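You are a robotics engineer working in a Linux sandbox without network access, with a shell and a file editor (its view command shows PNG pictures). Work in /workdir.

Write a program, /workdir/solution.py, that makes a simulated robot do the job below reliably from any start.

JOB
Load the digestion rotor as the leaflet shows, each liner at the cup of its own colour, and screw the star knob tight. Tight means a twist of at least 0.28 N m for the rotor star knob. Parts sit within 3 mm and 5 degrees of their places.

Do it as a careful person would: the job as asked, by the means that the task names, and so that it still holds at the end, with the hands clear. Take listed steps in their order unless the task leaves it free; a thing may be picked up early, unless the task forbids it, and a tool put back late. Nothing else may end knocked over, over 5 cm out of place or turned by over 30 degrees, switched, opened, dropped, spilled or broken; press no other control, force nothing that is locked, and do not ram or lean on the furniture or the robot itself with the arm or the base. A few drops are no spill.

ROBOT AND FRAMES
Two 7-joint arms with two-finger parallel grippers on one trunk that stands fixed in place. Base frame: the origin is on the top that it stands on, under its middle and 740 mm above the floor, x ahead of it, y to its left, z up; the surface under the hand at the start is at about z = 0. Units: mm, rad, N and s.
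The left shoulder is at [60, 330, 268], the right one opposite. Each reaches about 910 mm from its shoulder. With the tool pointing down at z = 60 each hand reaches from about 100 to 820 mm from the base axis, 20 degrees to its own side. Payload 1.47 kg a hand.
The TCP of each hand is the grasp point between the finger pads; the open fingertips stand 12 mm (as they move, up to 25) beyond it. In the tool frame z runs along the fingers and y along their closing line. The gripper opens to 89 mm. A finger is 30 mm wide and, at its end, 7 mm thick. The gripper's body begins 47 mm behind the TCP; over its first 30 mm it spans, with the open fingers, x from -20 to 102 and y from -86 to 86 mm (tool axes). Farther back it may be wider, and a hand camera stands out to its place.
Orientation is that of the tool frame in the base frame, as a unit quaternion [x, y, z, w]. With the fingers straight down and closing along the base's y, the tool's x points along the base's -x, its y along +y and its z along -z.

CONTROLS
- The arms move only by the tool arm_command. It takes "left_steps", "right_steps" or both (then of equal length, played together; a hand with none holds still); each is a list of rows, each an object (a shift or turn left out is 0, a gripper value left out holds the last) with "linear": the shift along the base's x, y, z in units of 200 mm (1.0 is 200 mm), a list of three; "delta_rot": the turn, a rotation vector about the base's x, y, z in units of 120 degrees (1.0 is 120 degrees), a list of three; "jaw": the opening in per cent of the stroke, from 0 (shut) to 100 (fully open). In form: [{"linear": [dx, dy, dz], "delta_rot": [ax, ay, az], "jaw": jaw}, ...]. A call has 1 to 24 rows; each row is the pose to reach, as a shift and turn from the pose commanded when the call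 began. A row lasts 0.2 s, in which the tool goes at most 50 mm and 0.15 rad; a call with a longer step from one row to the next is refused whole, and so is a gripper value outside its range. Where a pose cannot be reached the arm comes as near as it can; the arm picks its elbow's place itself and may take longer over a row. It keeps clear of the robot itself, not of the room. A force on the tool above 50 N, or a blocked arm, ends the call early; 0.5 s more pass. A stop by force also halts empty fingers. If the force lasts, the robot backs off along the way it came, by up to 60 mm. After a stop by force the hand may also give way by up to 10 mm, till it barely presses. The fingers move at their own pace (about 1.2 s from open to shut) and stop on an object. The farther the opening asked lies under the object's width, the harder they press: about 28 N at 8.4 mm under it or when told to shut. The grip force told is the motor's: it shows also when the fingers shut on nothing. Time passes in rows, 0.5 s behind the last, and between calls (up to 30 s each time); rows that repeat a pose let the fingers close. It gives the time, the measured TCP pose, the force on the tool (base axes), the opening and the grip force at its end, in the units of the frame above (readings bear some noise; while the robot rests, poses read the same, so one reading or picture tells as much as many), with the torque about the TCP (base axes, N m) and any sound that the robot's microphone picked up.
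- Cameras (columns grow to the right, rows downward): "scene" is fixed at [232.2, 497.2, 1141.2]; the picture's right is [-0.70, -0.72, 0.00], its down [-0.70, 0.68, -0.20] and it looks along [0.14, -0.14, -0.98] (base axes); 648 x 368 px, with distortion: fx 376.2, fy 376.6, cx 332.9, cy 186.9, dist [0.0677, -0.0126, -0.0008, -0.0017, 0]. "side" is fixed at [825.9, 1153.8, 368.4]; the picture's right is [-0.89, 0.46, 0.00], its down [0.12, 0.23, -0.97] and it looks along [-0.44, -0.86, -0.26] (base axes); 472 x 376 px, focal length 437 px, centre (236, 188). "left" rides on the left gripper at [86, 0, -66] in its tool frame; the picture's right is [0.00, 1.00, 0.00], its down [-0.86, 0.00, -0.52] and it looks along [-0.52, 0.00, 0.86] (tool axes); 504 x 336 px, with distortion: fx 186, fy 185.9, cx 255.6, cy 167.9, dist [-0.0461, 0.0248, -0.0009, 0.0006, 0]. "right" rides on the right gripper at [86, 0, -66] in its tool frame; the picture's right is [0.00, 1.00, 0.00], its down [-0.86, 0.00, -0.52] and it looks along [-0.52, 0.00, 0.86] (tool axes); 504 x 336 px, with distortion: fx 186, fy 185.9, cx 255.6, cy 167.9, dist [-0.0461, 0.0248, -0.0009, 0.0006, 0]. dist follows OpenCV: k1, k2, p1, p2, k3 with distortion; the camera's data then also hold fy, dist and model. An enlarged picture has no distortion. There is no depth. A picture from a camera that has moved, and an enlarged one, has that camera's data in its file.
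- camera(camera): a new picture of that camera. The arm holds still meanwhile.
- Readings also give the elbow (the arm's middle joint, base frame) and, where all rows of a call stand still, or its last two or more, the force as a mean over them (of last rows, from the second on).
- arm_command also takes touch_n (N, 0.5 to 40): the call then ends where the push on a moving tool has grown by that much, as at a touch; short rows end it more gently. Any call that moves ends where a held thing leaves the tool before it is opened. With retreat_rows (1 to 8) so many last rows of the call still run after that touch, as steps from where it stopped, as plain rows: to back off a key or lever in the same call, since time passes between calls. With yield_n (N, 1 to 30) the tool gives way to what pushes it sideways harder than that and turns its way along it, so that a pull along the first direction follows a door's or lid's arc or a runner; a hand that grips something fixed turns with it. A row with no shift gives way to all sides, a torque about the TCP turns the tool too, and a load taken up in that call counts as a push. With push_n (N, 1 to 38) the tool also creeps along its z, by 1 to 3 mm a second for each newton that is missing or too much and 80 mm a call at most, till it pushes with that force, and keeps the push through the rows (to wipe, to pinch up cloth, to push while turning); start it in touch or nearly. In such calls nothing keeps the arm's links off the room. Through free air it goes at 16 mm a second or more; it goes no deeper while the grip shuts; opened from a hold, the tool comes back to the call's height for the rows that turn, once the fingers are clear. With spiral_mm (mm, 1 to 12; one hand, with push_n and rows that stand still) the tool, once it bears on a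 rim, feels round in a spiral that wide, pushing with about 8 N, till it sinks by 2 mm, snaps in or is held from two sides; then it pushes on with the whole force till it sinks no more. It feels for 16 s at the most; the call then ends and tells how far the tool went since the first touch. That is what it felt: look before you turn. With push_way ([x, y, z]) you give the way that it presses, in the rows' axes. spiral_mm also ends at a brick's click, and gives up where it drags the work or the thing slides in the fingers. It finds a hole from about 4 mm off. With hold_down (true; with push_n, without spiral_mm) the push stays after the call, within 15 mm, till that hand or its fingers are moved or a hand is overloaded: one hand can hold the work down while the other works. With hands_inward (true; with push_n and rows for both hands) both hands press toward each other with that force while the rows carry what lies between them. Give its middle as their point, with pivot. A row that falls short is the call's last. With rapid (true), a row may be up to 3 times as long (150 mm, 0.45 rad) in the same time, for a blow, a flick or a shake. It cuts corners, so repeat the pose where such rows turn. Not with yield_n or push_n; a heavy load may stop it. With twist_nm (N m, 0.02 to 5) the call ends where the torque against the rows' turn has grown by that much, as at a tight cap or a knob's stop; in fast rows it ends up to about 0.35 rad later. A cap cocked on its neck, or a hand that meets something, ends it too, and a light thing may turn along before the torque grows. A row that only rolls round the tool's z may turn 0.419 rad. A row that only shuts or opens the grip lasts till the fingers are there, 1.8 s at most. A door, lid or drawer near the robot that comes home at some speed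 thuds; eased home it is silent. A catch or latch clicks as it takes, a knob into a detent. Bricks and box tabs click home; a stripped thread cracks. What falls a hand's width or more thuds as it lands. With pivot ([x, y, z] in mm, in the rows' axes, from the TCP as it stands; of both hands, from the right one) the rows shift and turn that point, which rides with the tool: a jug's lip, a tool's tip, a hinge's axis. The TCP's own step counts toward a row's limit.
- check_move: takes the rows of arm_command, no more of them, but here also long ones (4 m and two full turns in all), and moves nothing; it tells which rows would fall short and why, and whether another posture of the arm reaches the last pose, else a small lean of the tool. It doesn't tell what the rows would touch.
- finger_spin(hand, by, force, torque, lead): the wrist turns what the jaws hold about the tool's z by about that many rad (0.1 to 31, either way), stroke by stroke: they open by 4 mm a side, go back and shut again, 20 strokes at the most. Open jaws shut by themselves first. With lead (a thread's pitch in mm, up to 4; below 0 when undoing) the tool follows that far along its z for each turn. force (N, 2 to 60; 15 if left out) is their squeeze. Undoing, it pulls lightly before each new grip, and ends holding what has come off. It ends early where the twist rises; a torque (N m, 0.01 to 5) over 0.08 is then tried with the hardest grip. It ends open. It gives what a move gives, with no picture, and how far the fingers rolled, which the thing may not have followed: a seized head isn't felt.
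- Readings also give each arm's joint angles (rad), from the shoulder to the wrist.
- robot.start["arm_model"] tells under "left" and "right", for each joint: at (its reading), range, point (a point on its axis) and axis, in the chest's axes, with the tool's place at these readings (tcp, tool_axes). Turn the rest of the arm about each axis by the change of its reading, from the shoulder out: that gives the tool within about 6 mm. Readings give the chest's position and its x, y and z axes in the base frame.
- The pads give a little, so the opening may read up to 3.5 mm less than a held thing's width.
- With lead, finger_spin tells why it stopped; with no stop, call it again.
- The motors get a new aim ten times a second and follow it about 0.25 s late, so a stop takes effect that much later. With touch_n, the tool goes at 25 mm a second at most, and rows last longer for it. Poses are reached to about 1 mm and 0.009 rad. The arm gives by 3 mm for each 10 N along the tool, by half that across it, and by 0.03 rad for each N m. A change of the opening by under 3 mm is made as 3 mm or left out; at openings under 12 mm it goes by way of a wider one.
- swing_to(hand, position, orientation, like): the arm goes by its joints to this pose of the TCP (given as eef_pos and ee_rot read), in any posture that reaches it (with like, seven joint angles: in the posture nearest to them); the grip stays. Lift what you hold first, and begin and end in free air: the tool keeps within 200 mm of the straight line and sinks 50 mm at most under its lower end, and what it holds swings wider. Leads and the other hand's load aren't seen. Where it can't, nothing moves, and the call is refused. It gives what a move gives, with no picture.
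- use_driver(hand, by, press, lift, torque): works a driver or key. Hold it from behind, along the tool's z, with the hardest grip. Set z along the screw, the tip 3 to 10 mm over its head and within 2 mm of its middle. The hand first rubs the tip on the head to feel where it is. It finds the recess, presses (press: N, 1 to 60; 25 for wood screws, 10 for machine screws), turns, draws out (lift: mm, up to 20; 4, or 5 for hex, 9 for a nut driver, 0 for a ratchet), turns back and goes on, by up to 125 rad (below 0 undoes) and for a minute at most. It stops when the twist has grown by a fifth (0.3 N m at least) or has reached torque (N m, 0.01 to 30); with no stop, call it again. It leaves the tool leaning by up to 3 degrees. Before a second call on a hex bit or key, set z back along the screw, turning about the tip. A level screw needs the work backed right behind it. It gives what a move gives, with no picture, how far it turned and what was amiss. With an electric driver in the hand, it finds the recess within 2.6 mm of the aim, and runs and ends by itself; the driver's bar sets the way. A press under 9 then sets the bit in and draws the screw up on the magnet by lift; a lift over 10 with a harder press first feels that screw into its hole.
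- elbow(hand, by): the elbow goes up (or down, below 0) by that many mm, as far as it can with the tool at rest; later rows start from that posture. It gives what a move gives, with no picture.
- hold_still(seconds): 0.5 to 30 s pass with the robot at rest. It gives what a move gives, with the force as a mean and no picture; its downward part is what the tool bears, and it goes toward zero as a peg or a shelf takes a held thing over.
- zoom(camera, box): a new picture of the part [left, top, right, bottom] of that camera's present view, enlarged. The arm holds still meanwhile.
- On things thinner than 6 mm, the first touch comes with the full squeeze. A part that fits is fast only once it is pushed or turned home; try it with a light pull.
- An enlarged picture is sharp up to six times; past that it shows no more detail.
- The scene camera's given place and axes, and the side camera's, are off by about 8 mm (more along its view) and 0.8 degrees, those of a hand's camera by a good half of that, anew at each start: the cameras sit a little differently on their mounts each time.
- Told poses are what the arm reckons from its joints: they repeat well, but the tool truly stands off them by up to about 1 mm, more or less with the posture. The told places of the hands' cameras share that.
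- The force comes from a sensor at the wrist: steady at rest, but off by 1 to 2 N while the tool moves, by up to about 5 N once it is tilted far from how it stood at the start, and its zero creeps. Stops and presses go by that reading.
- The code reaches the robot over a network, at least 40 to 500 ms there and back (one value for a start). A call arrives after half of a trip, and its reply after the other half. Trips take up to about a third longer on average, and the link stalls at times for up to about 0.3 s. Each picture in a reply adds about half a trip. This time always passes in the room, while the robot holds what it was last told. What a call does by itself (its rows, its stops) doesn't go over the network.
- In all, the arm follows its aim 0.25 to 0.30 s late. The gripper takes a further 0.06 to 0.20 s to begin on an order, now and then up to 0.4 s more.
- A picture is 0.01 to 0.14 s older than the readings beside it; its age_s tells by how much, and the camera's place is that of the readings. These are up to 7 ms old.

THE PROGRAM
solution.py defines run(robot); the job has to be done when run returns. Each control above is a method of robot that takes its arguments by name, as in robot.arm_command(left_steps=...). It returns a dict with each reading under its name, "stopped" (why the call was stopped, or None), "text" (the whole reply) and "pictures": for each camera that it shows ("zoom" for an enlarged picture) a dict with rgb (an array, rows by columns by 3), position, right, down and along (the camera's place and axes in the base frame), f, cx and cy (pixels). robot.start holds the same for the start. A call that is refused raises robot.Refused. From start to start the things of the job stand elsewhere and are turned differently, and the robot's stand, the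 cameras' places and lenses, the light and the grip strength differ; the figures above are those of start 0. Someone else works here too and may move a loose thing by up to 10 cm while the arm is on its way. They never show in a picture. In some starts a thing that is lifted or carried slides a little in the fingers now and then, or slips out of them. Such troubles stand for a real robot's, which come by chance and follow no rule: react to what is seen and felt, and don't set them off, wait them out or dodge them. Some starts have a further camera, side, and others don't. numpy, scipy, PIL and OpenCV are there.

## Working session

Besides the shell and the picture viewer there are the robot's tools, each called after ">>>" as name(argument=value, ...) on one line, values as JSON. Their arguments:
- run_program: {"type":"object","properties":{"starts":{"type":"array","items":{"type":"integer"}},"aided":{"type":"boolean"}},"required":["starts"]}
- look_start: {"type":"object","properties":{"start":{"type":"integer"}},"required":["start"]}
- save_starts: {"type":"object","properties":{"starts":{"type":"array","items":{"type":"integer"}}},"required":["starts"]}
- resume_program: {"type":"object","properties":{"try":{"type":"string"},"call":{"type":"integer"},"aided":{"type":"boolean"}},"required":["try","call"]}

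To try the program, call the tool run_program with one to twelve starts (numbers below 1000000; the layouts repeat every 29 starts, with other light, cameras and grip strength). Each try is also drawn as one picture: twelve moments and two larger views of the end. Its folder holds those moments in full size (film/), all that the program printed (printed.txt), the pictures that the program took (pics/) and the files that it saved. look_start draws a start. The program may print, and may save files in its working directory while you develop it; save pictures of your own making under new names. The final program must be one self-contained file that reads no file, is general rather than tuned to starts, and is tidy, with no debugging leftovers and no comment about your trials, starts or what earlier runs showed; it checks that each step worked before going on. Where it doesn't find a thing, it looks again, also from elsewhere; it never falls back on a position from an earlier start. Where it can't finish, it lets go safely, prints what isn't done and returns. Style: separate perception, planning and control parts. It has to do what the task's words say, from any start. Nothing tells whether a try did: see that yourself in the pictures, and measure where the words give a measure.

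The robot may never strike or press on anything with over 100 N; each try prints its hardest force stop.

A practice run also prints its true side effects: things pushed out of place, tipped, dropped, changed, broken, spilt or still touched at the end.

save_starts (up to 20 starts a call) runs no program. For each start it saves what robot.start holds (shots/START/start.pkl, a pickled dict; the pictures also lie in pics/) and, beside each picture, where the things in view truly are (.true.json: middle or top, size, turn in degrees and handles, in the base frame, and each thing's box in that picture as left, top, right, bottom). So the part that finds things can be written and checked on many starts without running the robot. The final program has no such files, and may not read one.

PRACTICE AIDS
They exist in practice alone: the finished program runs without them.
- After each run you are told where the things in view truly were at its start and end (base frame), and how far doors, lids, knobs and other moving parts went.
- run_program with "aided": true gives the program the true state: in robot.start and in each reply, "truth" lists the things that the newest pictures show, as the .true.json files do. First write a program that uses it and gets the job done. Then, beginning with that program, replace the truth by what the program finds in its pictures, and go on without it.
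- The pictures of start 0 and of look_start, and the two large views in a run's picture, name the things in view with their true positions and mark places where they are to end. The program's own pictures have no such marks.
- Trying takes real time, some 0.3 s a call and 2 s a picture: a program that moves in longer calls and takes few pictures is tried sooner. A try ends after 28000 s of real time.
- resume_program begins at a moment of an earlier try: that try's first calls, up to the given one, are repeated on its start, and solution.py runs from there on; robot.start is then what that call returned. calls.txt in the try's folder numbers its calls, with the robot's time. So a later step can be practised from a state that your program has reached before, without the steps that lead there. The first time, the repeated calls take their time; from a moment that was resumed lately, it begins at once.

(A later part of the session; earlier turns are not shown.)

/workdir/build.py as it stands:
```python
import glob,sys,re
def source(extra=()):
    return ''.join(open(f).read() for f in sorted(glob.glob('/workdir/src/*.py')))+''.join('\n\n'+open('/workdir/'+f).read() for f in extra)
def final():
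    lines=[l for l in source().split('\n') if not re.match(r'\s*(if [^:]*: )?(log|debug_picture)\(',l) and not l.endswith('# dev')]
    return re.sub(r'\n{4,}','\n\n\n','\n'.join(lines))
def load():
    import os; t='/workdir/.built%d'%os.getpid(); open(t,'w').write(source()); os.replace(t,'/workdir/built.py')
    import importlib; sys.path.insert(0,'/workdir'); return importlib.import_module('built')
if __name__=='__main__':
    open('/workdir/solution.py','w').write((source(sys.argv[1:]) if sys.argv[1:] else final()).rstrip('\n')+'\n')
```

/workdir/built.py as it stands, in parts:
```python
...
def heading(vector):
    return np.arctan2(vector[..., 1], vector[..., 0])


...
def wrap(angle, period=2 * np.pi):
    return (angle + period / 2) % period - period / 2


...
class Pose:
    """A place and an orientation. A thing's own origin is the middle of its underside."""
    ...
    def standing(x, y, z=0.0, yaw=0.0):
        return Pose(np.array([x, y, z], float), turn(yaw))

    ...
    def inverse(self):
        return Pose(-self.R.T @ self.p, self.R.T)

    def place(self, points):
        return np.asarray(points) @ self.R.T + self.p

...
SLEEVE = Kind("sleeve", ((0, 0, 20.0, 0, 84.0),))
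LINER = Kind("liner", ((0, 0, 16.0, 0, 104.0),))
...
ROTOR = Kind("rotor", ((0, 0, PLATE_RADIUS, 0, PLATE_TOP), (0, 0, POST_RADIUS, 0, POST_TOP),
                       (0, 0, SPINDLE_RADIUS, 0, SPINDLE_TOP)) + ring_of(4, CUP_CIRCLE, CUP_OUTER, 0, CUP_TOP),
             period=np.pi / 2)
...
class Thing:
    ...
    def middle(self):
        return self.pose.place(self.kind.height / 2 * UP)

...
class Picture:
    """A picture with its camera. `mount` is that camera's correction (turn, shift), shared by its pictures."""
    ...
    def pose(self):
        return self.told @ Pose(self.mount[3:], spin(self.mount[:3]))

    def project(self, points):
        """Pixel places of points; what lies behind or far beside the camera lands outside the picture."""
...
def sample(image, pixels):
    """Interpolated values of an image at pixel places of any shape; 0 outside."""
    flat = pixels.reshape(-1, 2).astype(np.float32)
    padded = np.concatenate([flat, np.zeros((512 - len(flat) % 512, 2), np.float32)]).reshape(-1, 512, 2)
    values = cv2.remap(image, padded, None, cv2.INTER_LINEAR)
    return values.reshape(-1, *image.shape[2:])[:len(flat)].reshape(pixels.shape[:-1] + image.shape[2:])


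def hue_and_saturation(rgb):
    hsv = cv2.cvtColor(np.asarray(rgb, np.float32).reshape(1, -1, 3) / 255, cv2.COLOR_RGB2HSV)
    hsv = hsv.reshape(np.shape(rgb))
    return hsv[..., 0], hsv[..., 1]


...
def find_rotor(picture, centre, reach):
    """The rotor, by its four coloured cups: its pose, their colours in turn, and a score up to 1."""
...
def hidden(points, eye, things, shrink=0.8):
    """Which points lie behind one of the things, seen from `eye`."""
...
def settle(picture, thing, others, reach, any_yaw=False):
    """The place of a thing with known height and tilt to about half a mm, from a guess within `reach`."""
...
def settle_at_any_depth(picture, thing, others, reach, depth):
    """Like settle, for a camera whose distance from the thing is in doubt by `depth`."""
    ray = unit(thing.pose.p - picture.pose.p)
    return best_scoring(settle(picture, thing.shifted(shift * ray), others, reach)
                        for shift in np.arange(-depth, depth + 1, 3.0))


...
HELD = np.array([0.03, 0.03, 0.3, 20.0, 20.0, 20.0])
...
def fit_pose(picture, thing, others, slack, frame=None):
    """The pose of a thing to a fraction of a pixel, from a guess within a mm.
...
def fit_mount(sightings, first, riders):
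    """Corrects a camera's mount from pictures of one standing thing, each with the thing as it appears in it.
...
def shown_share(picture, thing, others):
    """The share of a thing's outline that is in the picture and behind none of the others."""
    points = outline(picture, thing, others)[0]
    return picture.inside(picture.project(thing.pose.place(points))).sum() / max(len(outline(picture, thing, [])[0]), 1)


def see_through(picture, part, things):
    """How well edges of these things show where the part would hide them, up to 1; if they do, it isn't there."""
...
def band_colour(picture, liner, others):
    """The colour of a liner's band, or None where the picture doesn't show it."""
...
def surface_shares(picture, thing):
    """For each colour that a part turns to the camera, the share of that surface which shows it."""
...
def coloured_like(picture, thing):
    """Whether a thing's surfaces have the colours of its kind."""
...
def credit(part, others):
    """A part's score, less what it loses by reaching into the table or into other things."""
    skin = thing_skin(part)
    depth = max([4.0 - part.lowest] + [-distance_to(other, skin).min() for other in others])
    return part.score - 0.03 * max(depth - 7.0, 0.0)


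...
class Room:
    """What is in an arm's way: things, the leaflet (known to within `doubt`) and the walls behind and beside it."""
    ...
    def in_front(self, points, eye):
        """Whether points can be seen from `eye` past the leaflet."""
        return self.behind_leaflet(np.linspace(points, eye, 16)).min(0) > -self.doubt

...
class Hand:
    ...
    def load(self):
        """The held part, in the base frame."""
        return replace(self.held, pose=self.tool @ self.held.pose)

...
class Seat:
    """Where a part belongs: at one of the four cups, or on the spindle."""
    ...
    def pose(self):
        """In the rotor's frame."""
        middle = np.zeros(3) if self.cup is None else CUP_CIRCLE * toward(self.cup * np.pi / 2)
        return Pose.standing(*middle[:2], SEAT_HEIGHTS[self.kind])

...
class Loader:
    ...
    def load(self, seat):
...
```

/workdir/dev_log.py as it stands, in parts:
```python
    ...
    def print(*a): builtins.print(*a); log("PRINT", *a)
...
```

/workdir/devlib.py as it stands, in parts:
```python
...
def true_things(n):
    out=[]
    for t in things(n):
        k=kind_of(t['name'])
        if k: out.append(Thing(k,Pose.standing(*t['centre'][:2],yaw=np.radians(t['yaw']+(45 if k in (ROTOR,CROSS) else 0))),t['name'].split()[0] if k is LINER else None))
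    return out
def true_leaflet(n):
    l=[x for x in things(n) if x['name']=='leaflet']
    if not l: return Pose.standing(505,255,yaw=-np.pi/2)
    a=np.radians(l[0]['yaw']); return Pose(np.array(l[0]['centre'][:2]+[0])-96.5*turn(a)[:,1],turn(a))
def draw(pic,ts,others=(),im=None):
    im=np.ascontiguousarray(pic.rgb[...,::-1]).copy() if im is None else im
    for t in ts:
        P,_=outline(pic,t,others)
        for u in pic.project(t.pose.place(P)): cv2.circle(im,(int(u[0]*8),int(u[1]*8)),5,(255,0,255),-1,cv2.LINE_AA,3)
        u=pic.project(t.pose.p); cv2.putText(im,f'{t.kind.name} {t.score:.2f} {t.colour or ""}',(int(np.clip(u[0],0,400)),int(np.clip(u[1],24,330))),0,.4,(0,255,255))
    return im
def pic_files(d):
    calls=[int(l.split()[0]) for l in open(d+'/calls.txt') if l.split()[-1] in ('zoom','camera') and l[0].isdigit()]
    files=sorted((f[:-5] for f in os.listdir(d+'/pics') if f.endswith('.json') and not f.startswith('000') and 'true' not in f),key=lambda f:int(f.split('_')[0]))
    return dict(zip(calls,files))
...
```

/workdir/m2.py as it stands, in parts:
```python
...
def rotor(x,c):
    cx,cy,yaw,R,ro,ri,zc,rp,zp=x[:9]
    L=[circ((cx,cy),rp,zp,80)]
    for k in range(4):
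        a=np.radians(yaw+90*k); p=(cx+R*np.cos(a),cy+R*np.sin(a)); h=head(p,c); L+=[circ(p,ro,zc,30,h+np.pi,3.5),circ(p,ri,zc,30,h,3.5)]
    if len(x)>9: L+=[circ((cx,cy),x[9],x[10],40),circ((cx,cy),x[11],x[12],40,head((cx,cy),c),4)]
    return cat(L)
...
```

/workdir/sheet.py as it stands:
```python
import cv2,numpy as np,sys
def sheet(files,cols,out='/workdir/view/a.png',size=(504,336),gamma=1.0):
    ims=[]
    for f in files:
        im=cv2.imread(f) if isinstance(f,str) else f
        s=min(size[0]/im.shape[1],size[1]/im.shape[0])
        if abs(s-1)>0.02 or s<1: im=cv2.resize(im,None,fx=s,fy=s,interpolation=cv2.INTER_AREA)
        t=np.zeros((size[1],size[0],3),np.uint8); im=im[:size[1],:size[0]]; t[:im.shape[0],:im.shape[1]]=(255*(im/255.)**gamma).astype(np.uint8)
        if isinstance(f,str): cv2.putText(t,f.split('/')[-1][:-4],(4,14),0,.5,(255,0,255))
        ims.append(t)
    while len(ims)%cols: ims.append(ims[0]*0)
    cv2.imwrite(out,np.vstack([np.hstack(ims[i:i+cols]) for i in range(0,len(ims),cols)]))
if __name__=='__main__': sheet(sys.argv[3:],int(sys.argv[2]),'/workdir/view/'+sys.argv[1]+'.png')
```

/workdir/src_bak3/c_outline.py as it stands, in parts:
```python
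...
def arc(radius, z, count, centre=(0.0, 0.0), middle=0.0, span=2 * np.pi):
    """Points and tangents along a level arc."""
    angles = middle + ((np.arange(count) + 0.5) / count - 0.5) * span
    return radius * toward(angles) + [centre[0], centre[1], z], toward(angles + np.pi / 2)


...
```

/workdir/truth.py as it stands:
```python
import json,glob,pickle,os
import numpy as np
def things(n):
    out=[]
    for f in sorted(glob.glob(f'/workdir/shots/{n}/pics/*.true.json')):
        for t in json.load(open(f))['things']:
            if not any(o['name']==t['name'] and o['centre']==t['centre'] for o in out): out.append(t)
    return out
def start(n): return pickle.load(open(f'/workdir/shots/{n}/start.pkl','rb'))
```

```bash
cd /workdir && cat runs/066_start319/calls.txt | awk '{printf "%s:%s:%s ", $1,$2,$4} NR%10==0{print ""}' | sed -n 17,45p; ls runs/066_start319/pics | grep png | sed -n 100,200p | tr '\n' ' '; cat devlib.py
```

```text
161:282.1:arm_command 162:286.4:arm_command 163:287.9:arm_command 164:290.3:arm_command 165:290.6:zoom 166:292.6:arm_command 167:296.1:arm_command 168:296.5:camera 169:297.2:check_move 170:298.8:arm_command 
171:302.6:arm_command 172:303.0:zoom 173:306.1:arm_command 174:306.5:zoom 175:308.2:arm_command 176:309.8:arm_command 177:311.9:arm_command 178:315.6:arm_command 179:318.9:arm_command 180:319.3:zoom 
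181:321.3:arm_command 182:321.7:zoom 183:322.4:check_move 184:324.2:arm_command 185:328.6:arm_command 186:329.9:arm_command 187:332.2:arm_command 188:332.6:zoom 189:334.4:arm_command 190:339.6:arm_command 
191:340.0:camera 192:340.7:check_move 193:342.2:arm_command 194:346.1:arm_command 195:346.6:zoom 196:349.6:arm_command 197:350.0:zoom 198:351.9:arm_command 199:353.5:arm_command 200:355.6:arm_command 
201:357.9:arm_command 202:358.2:zoom 203:360.2:arm_command 204:360.6:zoom 205:361.3:check_move 206:363.0:arm_command 207:367.4:arm_command 208:368.9:arm_command 209:371.2:arm_command 210:371.6:zoom 
211:373.4:arm_command 212:375.9:arm_command 213:376.3:camera 214:377.0:check_move 215:378.5:arm_command 216:382.3:arm_command 217:382.7:zoom 218:385.8:arm_command 219:386.2:zoom 220:388.3:arm_command 
221:389.8:arm_command 222:392.0:arm_command 223:394.6:arm_command 224:396.1:arm_command 225:396.5:camera 226:401.7:arm_command 227:402.1:camera 228:403.0:zoom 229:403.6:zoom 230:407.4:zoom 
231:408.6:zoom 232:409.8:zoom 233:411.0:zoom 234:424.0:zoom 235:425.3:zoom 236:426.6:zoom 237:427.9:zoom 238:432.4:arm_command 239:432.8:camera 240:433.7:zoom 
241:434.3:zoom 242:451.5:zoom 243:452.8:zoom 244:454.2:zoom 245:455.5:zoom 246:460.2:arm_command 247:460.6:camera 248:461.5:zoom 249:465.9:zoom 250:478.0:zoom 
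251:479.3:zoom 252:480.6:zoom 253:481.9:zoom 254:486.5:arm_command 255:486.9:camera 256:487.7:zoom 257:491.5:zoom 258:505.9:zoom 259:507.2:zoom 260:508.6:zoom 
261:510.0:zoom 262:512.5:arm_command 263:512.9:camera 264:513.6:zoom 265:530.4:zoom 266:531.8:zoom 267:533.0:zoom 268:534.5:zoom 269:539.0:arm_command 270:539.4:camera 
271:540.2:zoom 272:544.4:zoom 273:556.8:zoom 274:558.1:zoom 275:559.6:zoom 276:560.9:zoom 277:565.7:arm_command 278:566.0:camera 279:567.0:zoom 280:584.8:zoom 
281:586.2:zoom 282:587.6:zoom 283:589.0:zoom 284:593.5:arm_command 285:593.9:camera 286:594.7:zoom 287:595.4:zoom 288:599.6:zoom 289:600.9:zoom 290:602.2:zoom 
291:603.4:zoom 292:617.6:zoom 293:619.0:zoom 294:620.3:zoom 295:621.7:zoom 296:623.1:zoom 297:623.7:zoom 298:624.3:zoom 299:626.1:arm_command 300:626.5:camera 
301:627.4:zoom 302:628.0:zoom 303:632.0:zoom 304:633.2:zoom 305:634.4:zoom 306:635.8:zoom 307:650.0:zoom 308:651.3:zoom 309:652.7:zoom 310:654.0:zoom 
311:658.5:arm_command 312:658.9:camera 313:659.8:zoom 314:660.5:zoom 315:661.1:zoom 316:677.9:zoom 317:679.2:zoom 318:680.5:zoom 319:681.9:zoom 320:686.5:arm_command 
321:686.9:camera 322:687.7:zoom 323:702.5:zoom 324:703.8:zoom 325:705.1:zoom 326:706.5:zoom 327:710.9:arm_command 328:711.4:camera 329:712.2:zoom 330:727.8:zoom 
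331:729.1:zoom 332:730.4:zoom 333:731.7:zoom 334:734.4:arm_command 335:734.8:camera 336:735.5:zoom 337:739.5:zoom 338:740.6:zoom 339:741.9:zoom 340:743.1:zoom 
341:756.2:zoom 342:757.4:zoom 343:758.7:zoom 344:759.9:zoom 345:764.4:arm_command 346:764.7:camera 347:765.6:zoom 348:782.9:zoom 349:784.2:zoom 350:785.6:zoom 
351:786.8:zoom 352:791.5:arm_command 353:791.9:camera 354:792.8:zoom 355:793.5:zoom 356:794.0:zoom 357:811.1:zoom 358:812.5:zoom 359:813.9:zoom 360:815.2:zoom 
361:819.7:arm_command 362:820.1:camera 363:821.0:zoom 364:839.4:zoom 365:840.9:zoom 366:842.3:zoom 367:843.7:zoom 368:847.2:arm_command 369:847.6:camera 370:848.4:zoom 
371:850.3:arm_command 372:854.6:arm_command 373:858.7:arm_command 374:859.2:camera 375:861.3:arm_command 376:861.7:camera 377:865.0:arm_command 378:865.3:camera 379:866.1:zoom 380:870.6:zoom 
381:882.7:zoom 382:884.2:zoom 383:885.6:zoom 384:887.0:zoom 385:891.5:arm_command 386:892.0:camera 387:892.8:zoom 388:897.7:zoom 389:910.5:zoom 390:911.9:zoom 
391:913.4:zoom 392:915.0:zoom 393:919.7:arm_command 394:921.1:elbow 395:921.5:camera 396:922.3:zoom 397:923.0:zoom 398:923.6:zoom 399:928.8:zoom 400:930.2:zoom 
401:943.8:zoom 402:945.2:zoom 403:946.6:zoom 404:947.9:zoom 405:952.5:arm_command 406:954.1:elbow 407:954.5:camera 408:955.3:zoom 409:959.8:zoom 410:961.1:zoom 
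411:962.4:zoom 412:963.8:zoom 413:977.0:zoom 414:978.4:zoom 415:979.8:zoom 416:981.2:zoom 417:983.9:arm_command 418:984.2:camera 419:985.3:zoom 420:990.4:zoom 
421:991.8:zoom 422:993.1:zoom 423:994.5:zoom 424:1008.5:zoom 425:1009.8:zoom 426:1011.2:zoom 427:1012.5:zoom 428:1017.0:arm_command 429:1017.4:camera 430:1018.2:zoom 
431:1022.9:zoom 432:1024.1:zoom 433:1036.3:zoom 434:1037.6:zoom 435:1039.0:zoom 436:1040.2:zoom 437:1044.9:arm_command 438:1045.3:camera 439:1046.1:zoom 440:1050.5:zoom 
441:1062.9:zoom 442:1064.3:zoom 443:1065.7:zoom 444:1067.0:zoom 445:1071.5:arm_command 446:1071.9:camera 447:1072.7:zoom 448:1087.1:zoom 449:1088.4:zoom 450:1089.7:zoom 
1073_zoom.png 1074_zoom.png 1075_zoom.png 1076_zoom.png 1077_zoom.png 1078_zoom.png 1079_zoom.png 107_zoom.png 1080_zoom.png 1081_zoom.png 1084_left.png 1085_zoom.png 1086_zoom.png 1087_zoom.png 1088_zoom.png 1089_zoom.png 1090_zoom.png 1091_zoom.png 1092_zoom.png 1093_zoom.png 1095_left.png 1096_zoom.png 1097_zoom.png 1098_zoom.png 1099_zoom.png 1100_zoom.png 1101_zoom.png 1102_zoom.png 1103_zoom.png 1105_left.png 1106_zoom.png 1107_zoom.png 1108_zoom.png 1109_zoom.png 1110_zoom.png 1111_zoom.png 1113_zoom.png 1114_zoom.png 1115_zoom.png 1117_left.png 1118_zoom.png 1119_zoom.png 1120_zoom.png 1121_zoom.png 1122_zoom.png 1123_zoom.png 1124_zoom.png 1126_left.png 1127_zoom.png 1128_zoom.png 1129_zoom.png 1130_zoom.png 1131_zoom.png 1132_zoom.png 1133_zoom.png 1135_left.png 1136_zoom.png 1137_zoom.png 1138_zoom.png 1139_zoom.png 113_zoom.png 1140_zoom.png 1141_zoom.png 1142_zoom.png 1143_zoom.png 1144_zoom.png 1146_left.png 1147_zoom.png 1148_zoom.png 1149_zoom.png 1150_zoom.png 1151_zoom.png 1152_zoom.png 1155_left.png 1156_zoom.png 1157_zoom.png 1158_zoom.png 1159_zoom.png 115_zoom.png 1160_zoom.png 1161_zoom.png 1163_left.png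 1164_zoom.png 1165_zoom.png 1166_zoom.png 1167_zoom.png 1168_zoom.png 1170_left.png 1171_zoom.png 1175_left.png 1177_left.png 1179_left.png 1180_zoom.png 1181_zoom.png 1182_zoom.png 1183_zoom.png 1184_zoom.png 1185_zoom.png 1187_left.png 1188_zoom.png 1189_zoom.png import build; build.load()
from built import *
import json,pickle,glob,os
from truth import things,start
from sheet import sheet
np.set_printoptions(precision=2,suppress=True,linewidth=170)
def kind_of(name):
    for k in (LID,SLEEVE,CROSS,KNOB,LINER):
        if name.endswith(k.name): return k
    return ROTOR if name=='digestion rotor' else None
def true_things(n):
    out=[]
    for t in things(n):
        k=kind_of(t['name'])
        if k: out.append(Thing(k,Pose.standing(*t['centre'][:2],yaw=np.radians(t['yaw']+(45 if k in (ROTOR,CROSS) else 0))),t['name'].split()[0] if k is LINER else None))
    return out
def true_leaflet(n):
    l=[x for x in things(n) if x['name']=='leaflet']
    if not l: return Pose.standing(505,255,yaw=-np.pi/2)
    a=np.radians(l[0]['yaw']); return Pose(np.array(l[0]['centre'][:2]+[0])-96.5*turn(a)[:,1],turn(a))
def draw(pic,ts,others=(),im=None):
    im=np.ascontiguousarray(pic.rgb[...,::-1]).copy() if im is None else im
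    for t in ts:
        P,_=outline(pic,t,others)
        for u in pic.project(t.pose.place(P)): cv2.circle(im,(int(u[0]*8),int(u[1]*8)),5,(255,0,255),-1,cv2.LINE_AA,3)
        u=pic.project(t.pose.p); cv2.putText(im,f'{t.kind.name} {t.score:.2f} {t.colour or ""}',(int(np.clip(u[0],0,400)),int(np.clip(u[1],24,330))),0,.4,(0,255,255))
    return im
def pic_files(d):
    calls=[int(l.split()[0]) for l in open(d+'/calls.txt') if l.split()[-1] in ('zoom','camera') and l[0].isdigit()]
    files=sorted((f[:-5] for f in os.listdir(d+'/pics') if f.endswith('.json') and not f.startswith('000') and 'true' not in f),key=lambda f:int(f.split('_')[0]))
    return dict(zip(calls,files))
def mount_of(d,side):
    import re
    r=np.zeros(6)
    for l in open(d+'/log.txt'):
        m=re.search(r'calibration %s \[(.*?)\] \[(.*?)\]'%side,l)
        if m: r=np.concatenate([np.array(m.group(1).split(),float)*1e-3,np.array(m.group(2).split(),float)])
    return r
def pic_of(d,call,side='left'):
    name=pic_files(d)[call]
    j=json.load(open(f'{d}/pics/{name}.json')); j['rgb']=cv2.imread(f'{d}/pics/{name}.png')[...,::-1].copy(); return Picture(j,mount_of(d,side))
CAM_IN_TOOL=None
def tool_of(pic,n=0,side='left'):
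    s=start(n); t=Pose(np.array(s[side+'_eef_pos']),Rotation.from_quat(s[side+'_ee_rot']).as_matrix())
    return t.inverse()@Picture(s['pictures'][side]).told
```

>>> save_starts(starts=[319])

```text
shots/319: start.pkl, pics/000_scene.true.json, pics/000_right.true.json, pics/000_left.true.json, pics/000_side.true.json
```

```bash
cd /workdir && python3 - <<'E'
from devlib import *
d='runs/066_start319'
f=pic_files(d)
sheet([f'{d}/pics/{f[c]}.png' for c in (225,227,229,241,295,296,297,298,370,374,376,378)],3)
E
```

```text
(no output)
```

View /workdir/view/a.png

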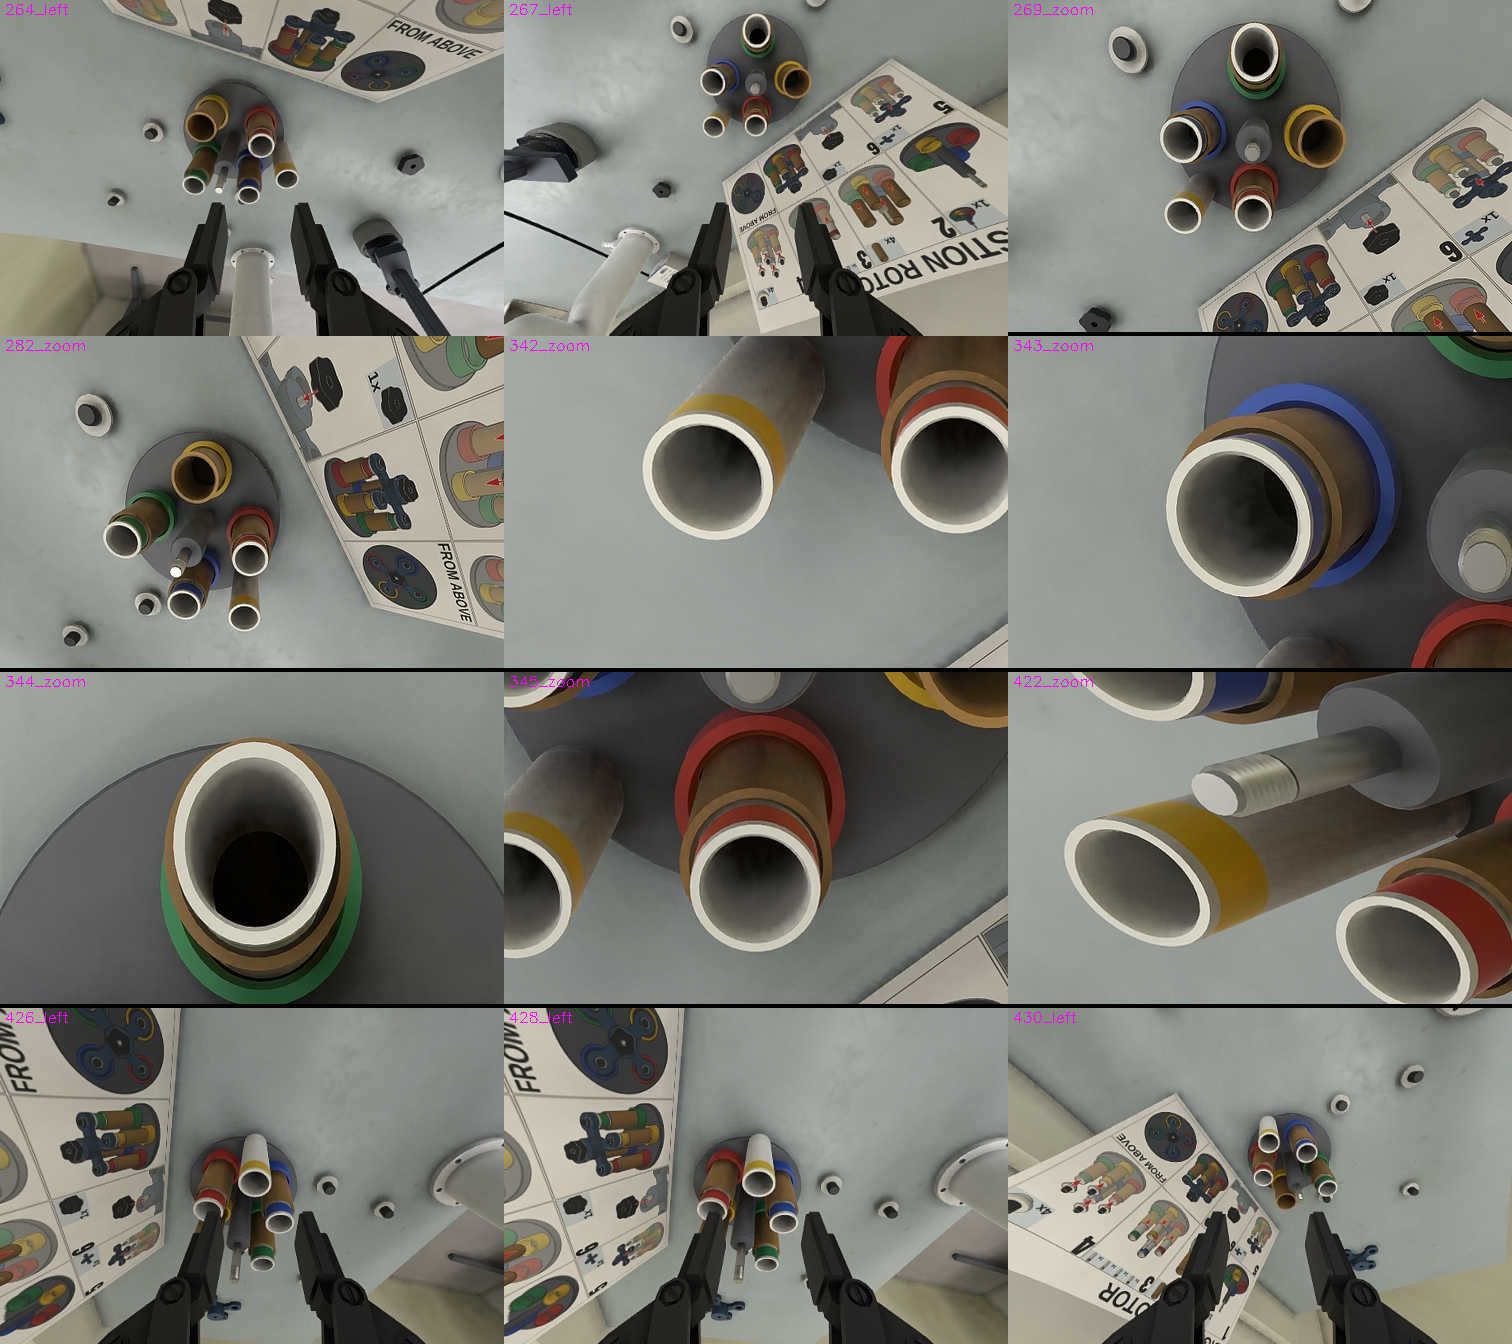

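```bash
cd /workdir && cat > t_319.py <<'E'
from devlib import *
import devlib,built
d='runs/066_start319'; n=319
T=true_things(n); rotor=[t for t in T if t.kind is ROTOR][0]; L=true_leaflet(n)
files=pic_files(d)
mount=np.zeros(6)
def pic(call):
    name=files[call]; j=json.load(open(f'{d}/pics/{name}.json')); j['rgb']=cv2.imread(f'{d}/pics/{name}.png')[...,::-1].copy(); return Picture(j,mount)
s=[]
for c in sorted(files)[:4]:
    p=pic(c); pose,cols,_=find_rotor(p,rotor.pose.p,130)
    r=Thing(ROTOR,Pose.standing(*pose.p[:2],yaw=rotor.pose.yaw+wrap(pose.yaw-rotor.pose.yaw,np.pi/2)))
    r=fit_pose(p,settle_at_any_depth(p,r,[],4.5,27),[],HELD); s.append((p,r))
R,mis=fit_mount(s,rotor,[])
print(mount,R.pose.p,mis)
colours=["green","blue","red","yellow"]
loaded=[Thing(SLEEVE,R.pose@Seat(SLEEVE,i).pose) for i in range(4)]+[Thing(LINER,R.pose@Seat(LINER,i).pose,colours[i]) for i in range(3)]
others=[R]+loaded
true=Thing(LINER,Pose.standing(347,101,14),'yellow')
if __name__=='__main__':
    import builtins
    room=Room(others,L,6.0)
    ims=[]
    for c in (228,229,240,241,248,256,264,294,295,370,374):
        p=pic(c)
        f=fit_pose(p,settle(p,true,others,4.5),others,HELD)
        print(c,files[c],'true fit',f.middle,round(f.score,2),'tilt',round(f.pose.tilt,3),'credit',round(credit(f,others),2),'shown',round(shown_share(p,f,others),2),'band',band_colour(p,f,others),'col',coloured_like(p,f),'thru',round(see_through(p,f,others),2),surface_shares(p,f), 'hidden',hidden(f.middle[None],p.pose.p,others), room.in_front(f.middle[None],p.pose.p))
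        ims.append(draw(p,[f],others))
    sheet(ims,3)
E
python3 t_319.py
```

```text
[ 0.   -0.01 -0.   -2.01 -5.12  6.03] [407.35 162.72   0.  ] 0.19344639740680541
228 268_zoom true fit [341.  95.  66.] 0.0 tilt 0.0 credit 0.0 shown 0.0 band None col False thru 0.0 {} hidden [False] [ True]
229 269_zoom true fit [347.4   99.16  60.11] 0.84 tilt 0.015 credit 0.84 shown 0.89 band yellow col True thru 0.0 {} hidden [False] [ True]
240 281_zoom true fit [341.  95.  66.] 0.0 tilt 0.0 credit 0.0 shown 0.0 band None col False thru 0.0 {} hidden [False] [ True]
241 282_zoom true fit [344.31 100.44  56.84] 0.87 tilt 0.026 credit 0.87 shown 0.9 band yellow col True thru 0.0 {} hidden [False] [ True]
248 290_zoom true fit [347.67 101.77  62.54] 0.88 tilt 0.012 credit 0.88 shown 0.94 band yellow col True thru 0.0 {} hidden [False] [ True]
256 299_zoom true fit [348.29 100.64  68.94] 0.97 tilt 0.001 credit 0.97 shown 1.0 band None col True thru 0.0 {} hidden [False] [ True]
264 308_zoom true fit [348.39 100.68  68.68] 0.96 tilt 0.001 credit 0.96 shown 1.0 band None col True thru 0.0 {} hidden [False] [ True]
294 341_zoom true fit [348.46 101.45  65.94] 0.81 tilt 0.002 credit 0.81 shown 0.89 band yellow col True thru 0.0 {} hidden [False] [ True]
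295 342_zoom true fit [348.42 101.52  65.91] 0.84 tilt 0.002 credit 0.84 shown 0.96 band yellow col True thru 0.0 {} hidden [False] [ True]
370 422_zoom true fit [347.39 101.05  64.51] 0.94 tilt 0.005 credit 0.94 shown 0.84 band yellow col True thru 0.0 {'white': np.float64(0.2), 'band': np.float64(1.0)} hidden [False] [ True]
374 426_left true fit [348.04  99.4   69.2 ] 0.94 tilt 0.007 credit 0.94 shown 1.0 band yellow col True thru 0.0 {} hidden [False] [ True]
```

View /workdir/view/a.png

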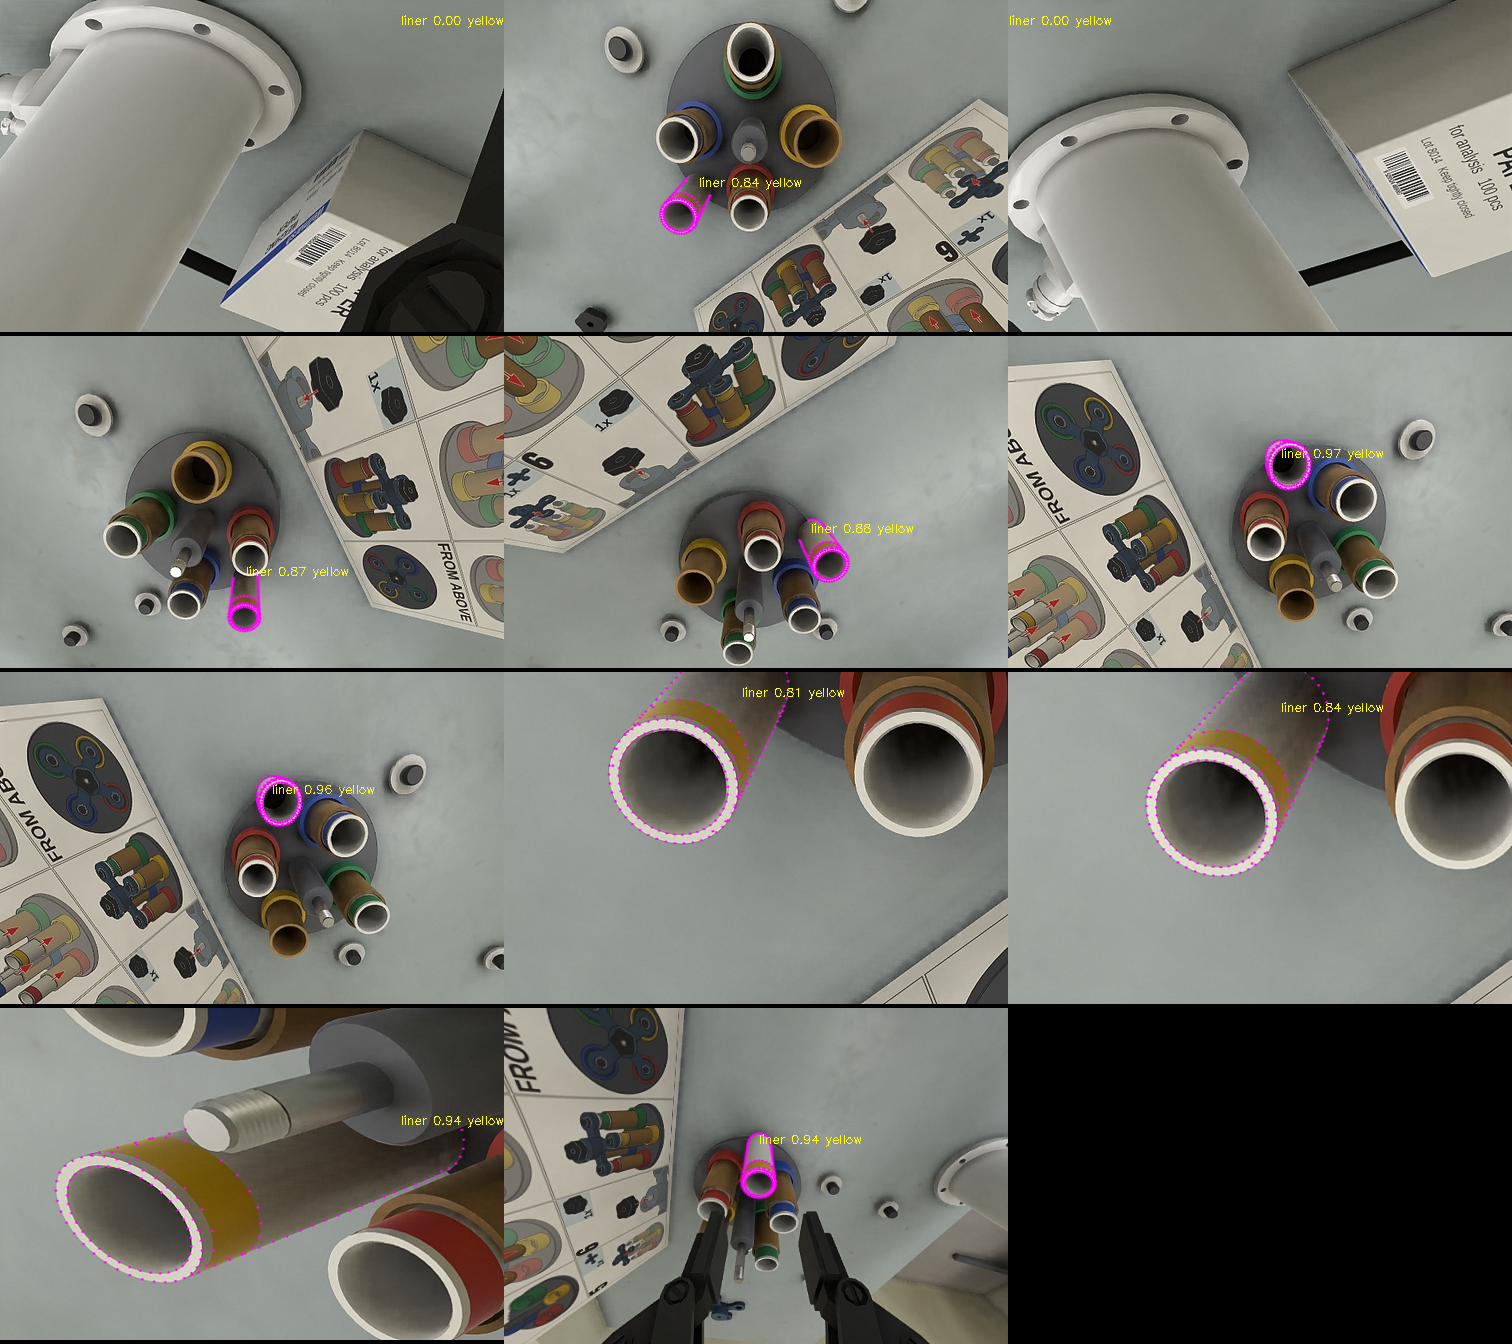

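```bash
cd /workdir && cp -r src src_bak14 && grep -n "could_stand\|find_parts\|def look_for_standing" -r src *.py | grep -v "^solution\|^final\|^built\|^sol_dev" ; sed -n '/def find_parts/,/return distinct/p' src/c_outline.py; sed -n '/def admit/,/def look_for_fallen/p' src/i_job.py; cat t_fall2.py | head -60; cat ed.py; cat > t_319b.py <<'E'
from t_319 import *
for c in (370,374,376,229,241,295):
    p=pic(c); f=fit_pose(p,settle(p,true,others,4.5),others,HELD)
    table=np.median(p.rgb[::8,::8].mean(2)); near=heading(f.pose.inverse().place(p.pose.p))
    out=[]
    for z in (8,30,54,78):
        P=f.pose.place(arc(16,z,7,middle=near,span=1.6)[0]); P=P[~hidden(P,p.pose.p,others)]
        if len(P):
            rgb=sample(p.rgb,p.project(P)); h,s=hue_and_saturation(rgb); out.append((z,round(float(np.median(s)),2),round(float(np.median(rgb.mean(1))/table),2)))
    print(c,table,out)
E
python3 t_319b.py
```

```text
src/e_planning.py:125:    def could_stand(self, spots):
src/c_outline.py:388:def find_parts(picture, kinds, centre, reach, others, could_stand):
src/c_outline.py:400:        plausible = could_stand(spots * [1, 1, 0]) & ~hidden(spots, picture.pose.p, others)
src/i_job.py:293:    def look_for_standing(self, picture):
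src/i_job.py:296:        hints = find_parts(picture, self.missing(), self.rotor.pose.p, 640, self.screens(), room.could_stand)
t_cross.py:9:        F=find_parts(pic,[CROSS],cr.pose.p,60,[],lambda p:np.ones(len(p),bool))
t_det.py:10:        pic=Picture(s['pictures'][c]); F=find_parts(pic,KIT,rotor.pose.p,600,[rotor],could)
def find_parts(picture, kinds, centre, reach, others, could_stand):
    """Parts of these kinds that stand on the table round `centre`, best first."""
    step, found = 2.5, []
    light = picture.smooth(0.6 * picture.scale(np.array([centre[0], centre[1], 50.0]))).mean(2)
    for kind in kinds:
        height, disc, inner, outer, least = DARK_MIDDLES[kind]
        grid = table_grid(centre, reach + outer, step, height)
        pixels = picture.project(grid)
        contrast = cv2.filter2D(sample(light, np.clip(pixels, 0, picture.size - 1)), -1,
                                ring_kernel(step, (0, disc, -1.0), (inner, outer, 1.0)))
        peaks = (contrast == cv2.dilate(contrast, np.ones((9, 9)))) & (contrast > least) & picture.inside(pixels, 4)
        spots, strengths = grid[peaks], contrast[peaks]
        plausible = could_stand(spots * [1, 1, 0]) & ~hidden(spots, picture.pose.p, others)
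        plausible &= level_distance(spots, centre) <= reach
        for spot in spots[plausible][np.argsort(-strengths[plausible])][:25]:
            part = Thing(kind, Pose.standing(spot[0], spot[1]))
            part = settle(picture, part, others, {CROSS: 21.0, KNOB: 7.5}.get(kind, 4.5), any_yaw=True)
            if part.score > 0.2 and coloured_like(picture, part):
                found.append(part)
    found.sort(key=lambda part: -part.score)
    eye, distinct = picture.pose.p, []
    for part in found:
        if not hidden(part.pose.place([part.kind.height * 0.9 * UP]), eye, distinct, -3.0)[0]:
            distinct.append(replace(part, colour=band_colour(picture, part, others) if part.kind is LINER else None))
    return distinct
    def admit(self, picture, part):
        """Counts a part in if a close-up bears it out and it is none of those already known."""
        if part.kind is LINER:
            part.colour = band_colour(picture, part, self.screens())
        known = [*self.loose, *self.assembly().values()]
        named = part.kind is not LINER or part.colour not in [other.colour for other in known] + [None]
        apart = all(np.linalg.norm(part.middle - other.middle) > 24 for other in known)
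        solid = part.stands or part.kind is CROSS or see_through(picture, part, self.things()) < 0.85
        log("found", part.kind.name, part.middle, np.degrees(part.pose.tilt), part.score, part.colour, coloured_like(picture, part), apart, "" if part.stands else see_through(picture, part, self.things()))
        if part.score > SURE and named and apart and solid and coloured_like(picture, part):
            self.loose.append(part)
            self.lost = [other for other in self.lost if other.kind in self.missing()]
            return True
        return False

    def look_for_standing(self, picture):
        """Adds the missing parts that a wide picture hints at."""
        room = self.bare_room()
        hints = find_parts(picture, self.missing(), self.rotor.pose.p, 640, self.screens(), room.could_stand)
        for hint in [hint for hint in hints if hint.score > 0.35][:20]:
            if hint.kind in self.missing() and room.in_front(hint.top, picture.pose.p):
                close = self.hand.close_up(thing_skin(hint))
                part = fit_pose(close, settle(close, hint, self.screens(), 7.5, any_yaw=True), self.screens(), STANDING)
                if self.admit(close, part) and not self.lost:
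                    self.table.append(part.pose.p)

    def look_for_fallen(self, spot):
from droplib import *
import sys,time
ims=[]
for n,kind,target,k in ((1,SLEEVE,(434,339,20),0),(3,LINER,(319,171,52),0),(3,LINER,(319,171,52),1)):
    D=load_drops(f'runs/020_start{n}')
    T=[t for t in D['truth'] if kind_of(t['name']) in KIT and (t['tilt']>3 or t['foot_top_z'][0]>2)]
    known=[D['rotor']]+[Thing(kind_of(t['name']),Pose.standing(*t['centre'][:2],yaw=np.radians(t['yaw']+45))) for t in D['truth'] if kind_of(t['name']) in KIT and t not in T]
    room=Room(known+MAST,D['leaflet'],6.); c=np.array(target,float)
    s=[s for s in D['shots'] if s['zoom'].inside(s['zoom'].project(c),30)][k]; p=s['zoom']; eye=p.pose.p
    could=lambda m:(room.distance(m,30.)>5)&~hidden(m,eye,room.things)&(room.behind_leaflet(np.linspace(m,eye,12)).min(0)>-6)
    H=find_fallen(p,kind,s['spot'],240,RESTS[kind],could)
    print(could(c[None]),level_distance(c,s['spot']),[(h.middle.round().tolist(),round(h.score,2),round(surface_match(p,h),2)) for h in H[:6]])
    for h in H[:4]:
        f=settle_freely(p,h,room.things,8.); print('   ',f.middle,f.score,shown_share(p,f,room.things),surface_match(p,f))
def sub(f,a,b,n=1):
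    p='/workdir/src/'+f; s=open(p).read(); assert s.count(a)>=1,(f,a); assert n==0 or s.count(a)==1,('many',f,a); open(p,'w').write(s.replace(a,b))
def between(f,a,b,new):
    "replace from the start of a up to (not including) b"
    p='/workdir/src/'+f; s=open(p).read(); assert s.count(a)==1,(f,a,s.count(a)); i=s.index(a); j=len(s) if b is None else s.index(b,i+1); open(p,'w').write(s[:i]+new+s[j:])
[ 0.   -0.01 -0.   -2.01 -5.12  6.03] [407.35 162.72   0.  ] 0.19344639740680541
370 102.33333333333333 [(8, 0.32, 0.33), (30, 0.28, 0.44), (54, 0.31, 0.54), (78, 0.26, 0.69)]
374 128.0 [(8, 0.05, 1.11), (30, 0.05, 1.15), (54, 0.06, 1.15), (78, 0.06, 1.15)]
376 142.66666666666666 [(8, 0.05, 1.12), (30, 0.06, 1.16), (54, 0.05, 1.15), (78, 0.06, 1.16)]
229 141.5 [(8, 0.13, 0.25), (30, 0.23, 0.35), (54, 0.18, 0.48), (78, 0.18, 0.59)]
241 145.33333333333334 [(30, 0.17, 0.55), (54, 0.24, 0.44), (78, 0.25, 0.52)]
295 151.33333333333334 [(8, 0.18, 0.18), (30, 0.2, 0.31), (54, 0.2, 0.45), (78, 0.19, 0.62)]
```

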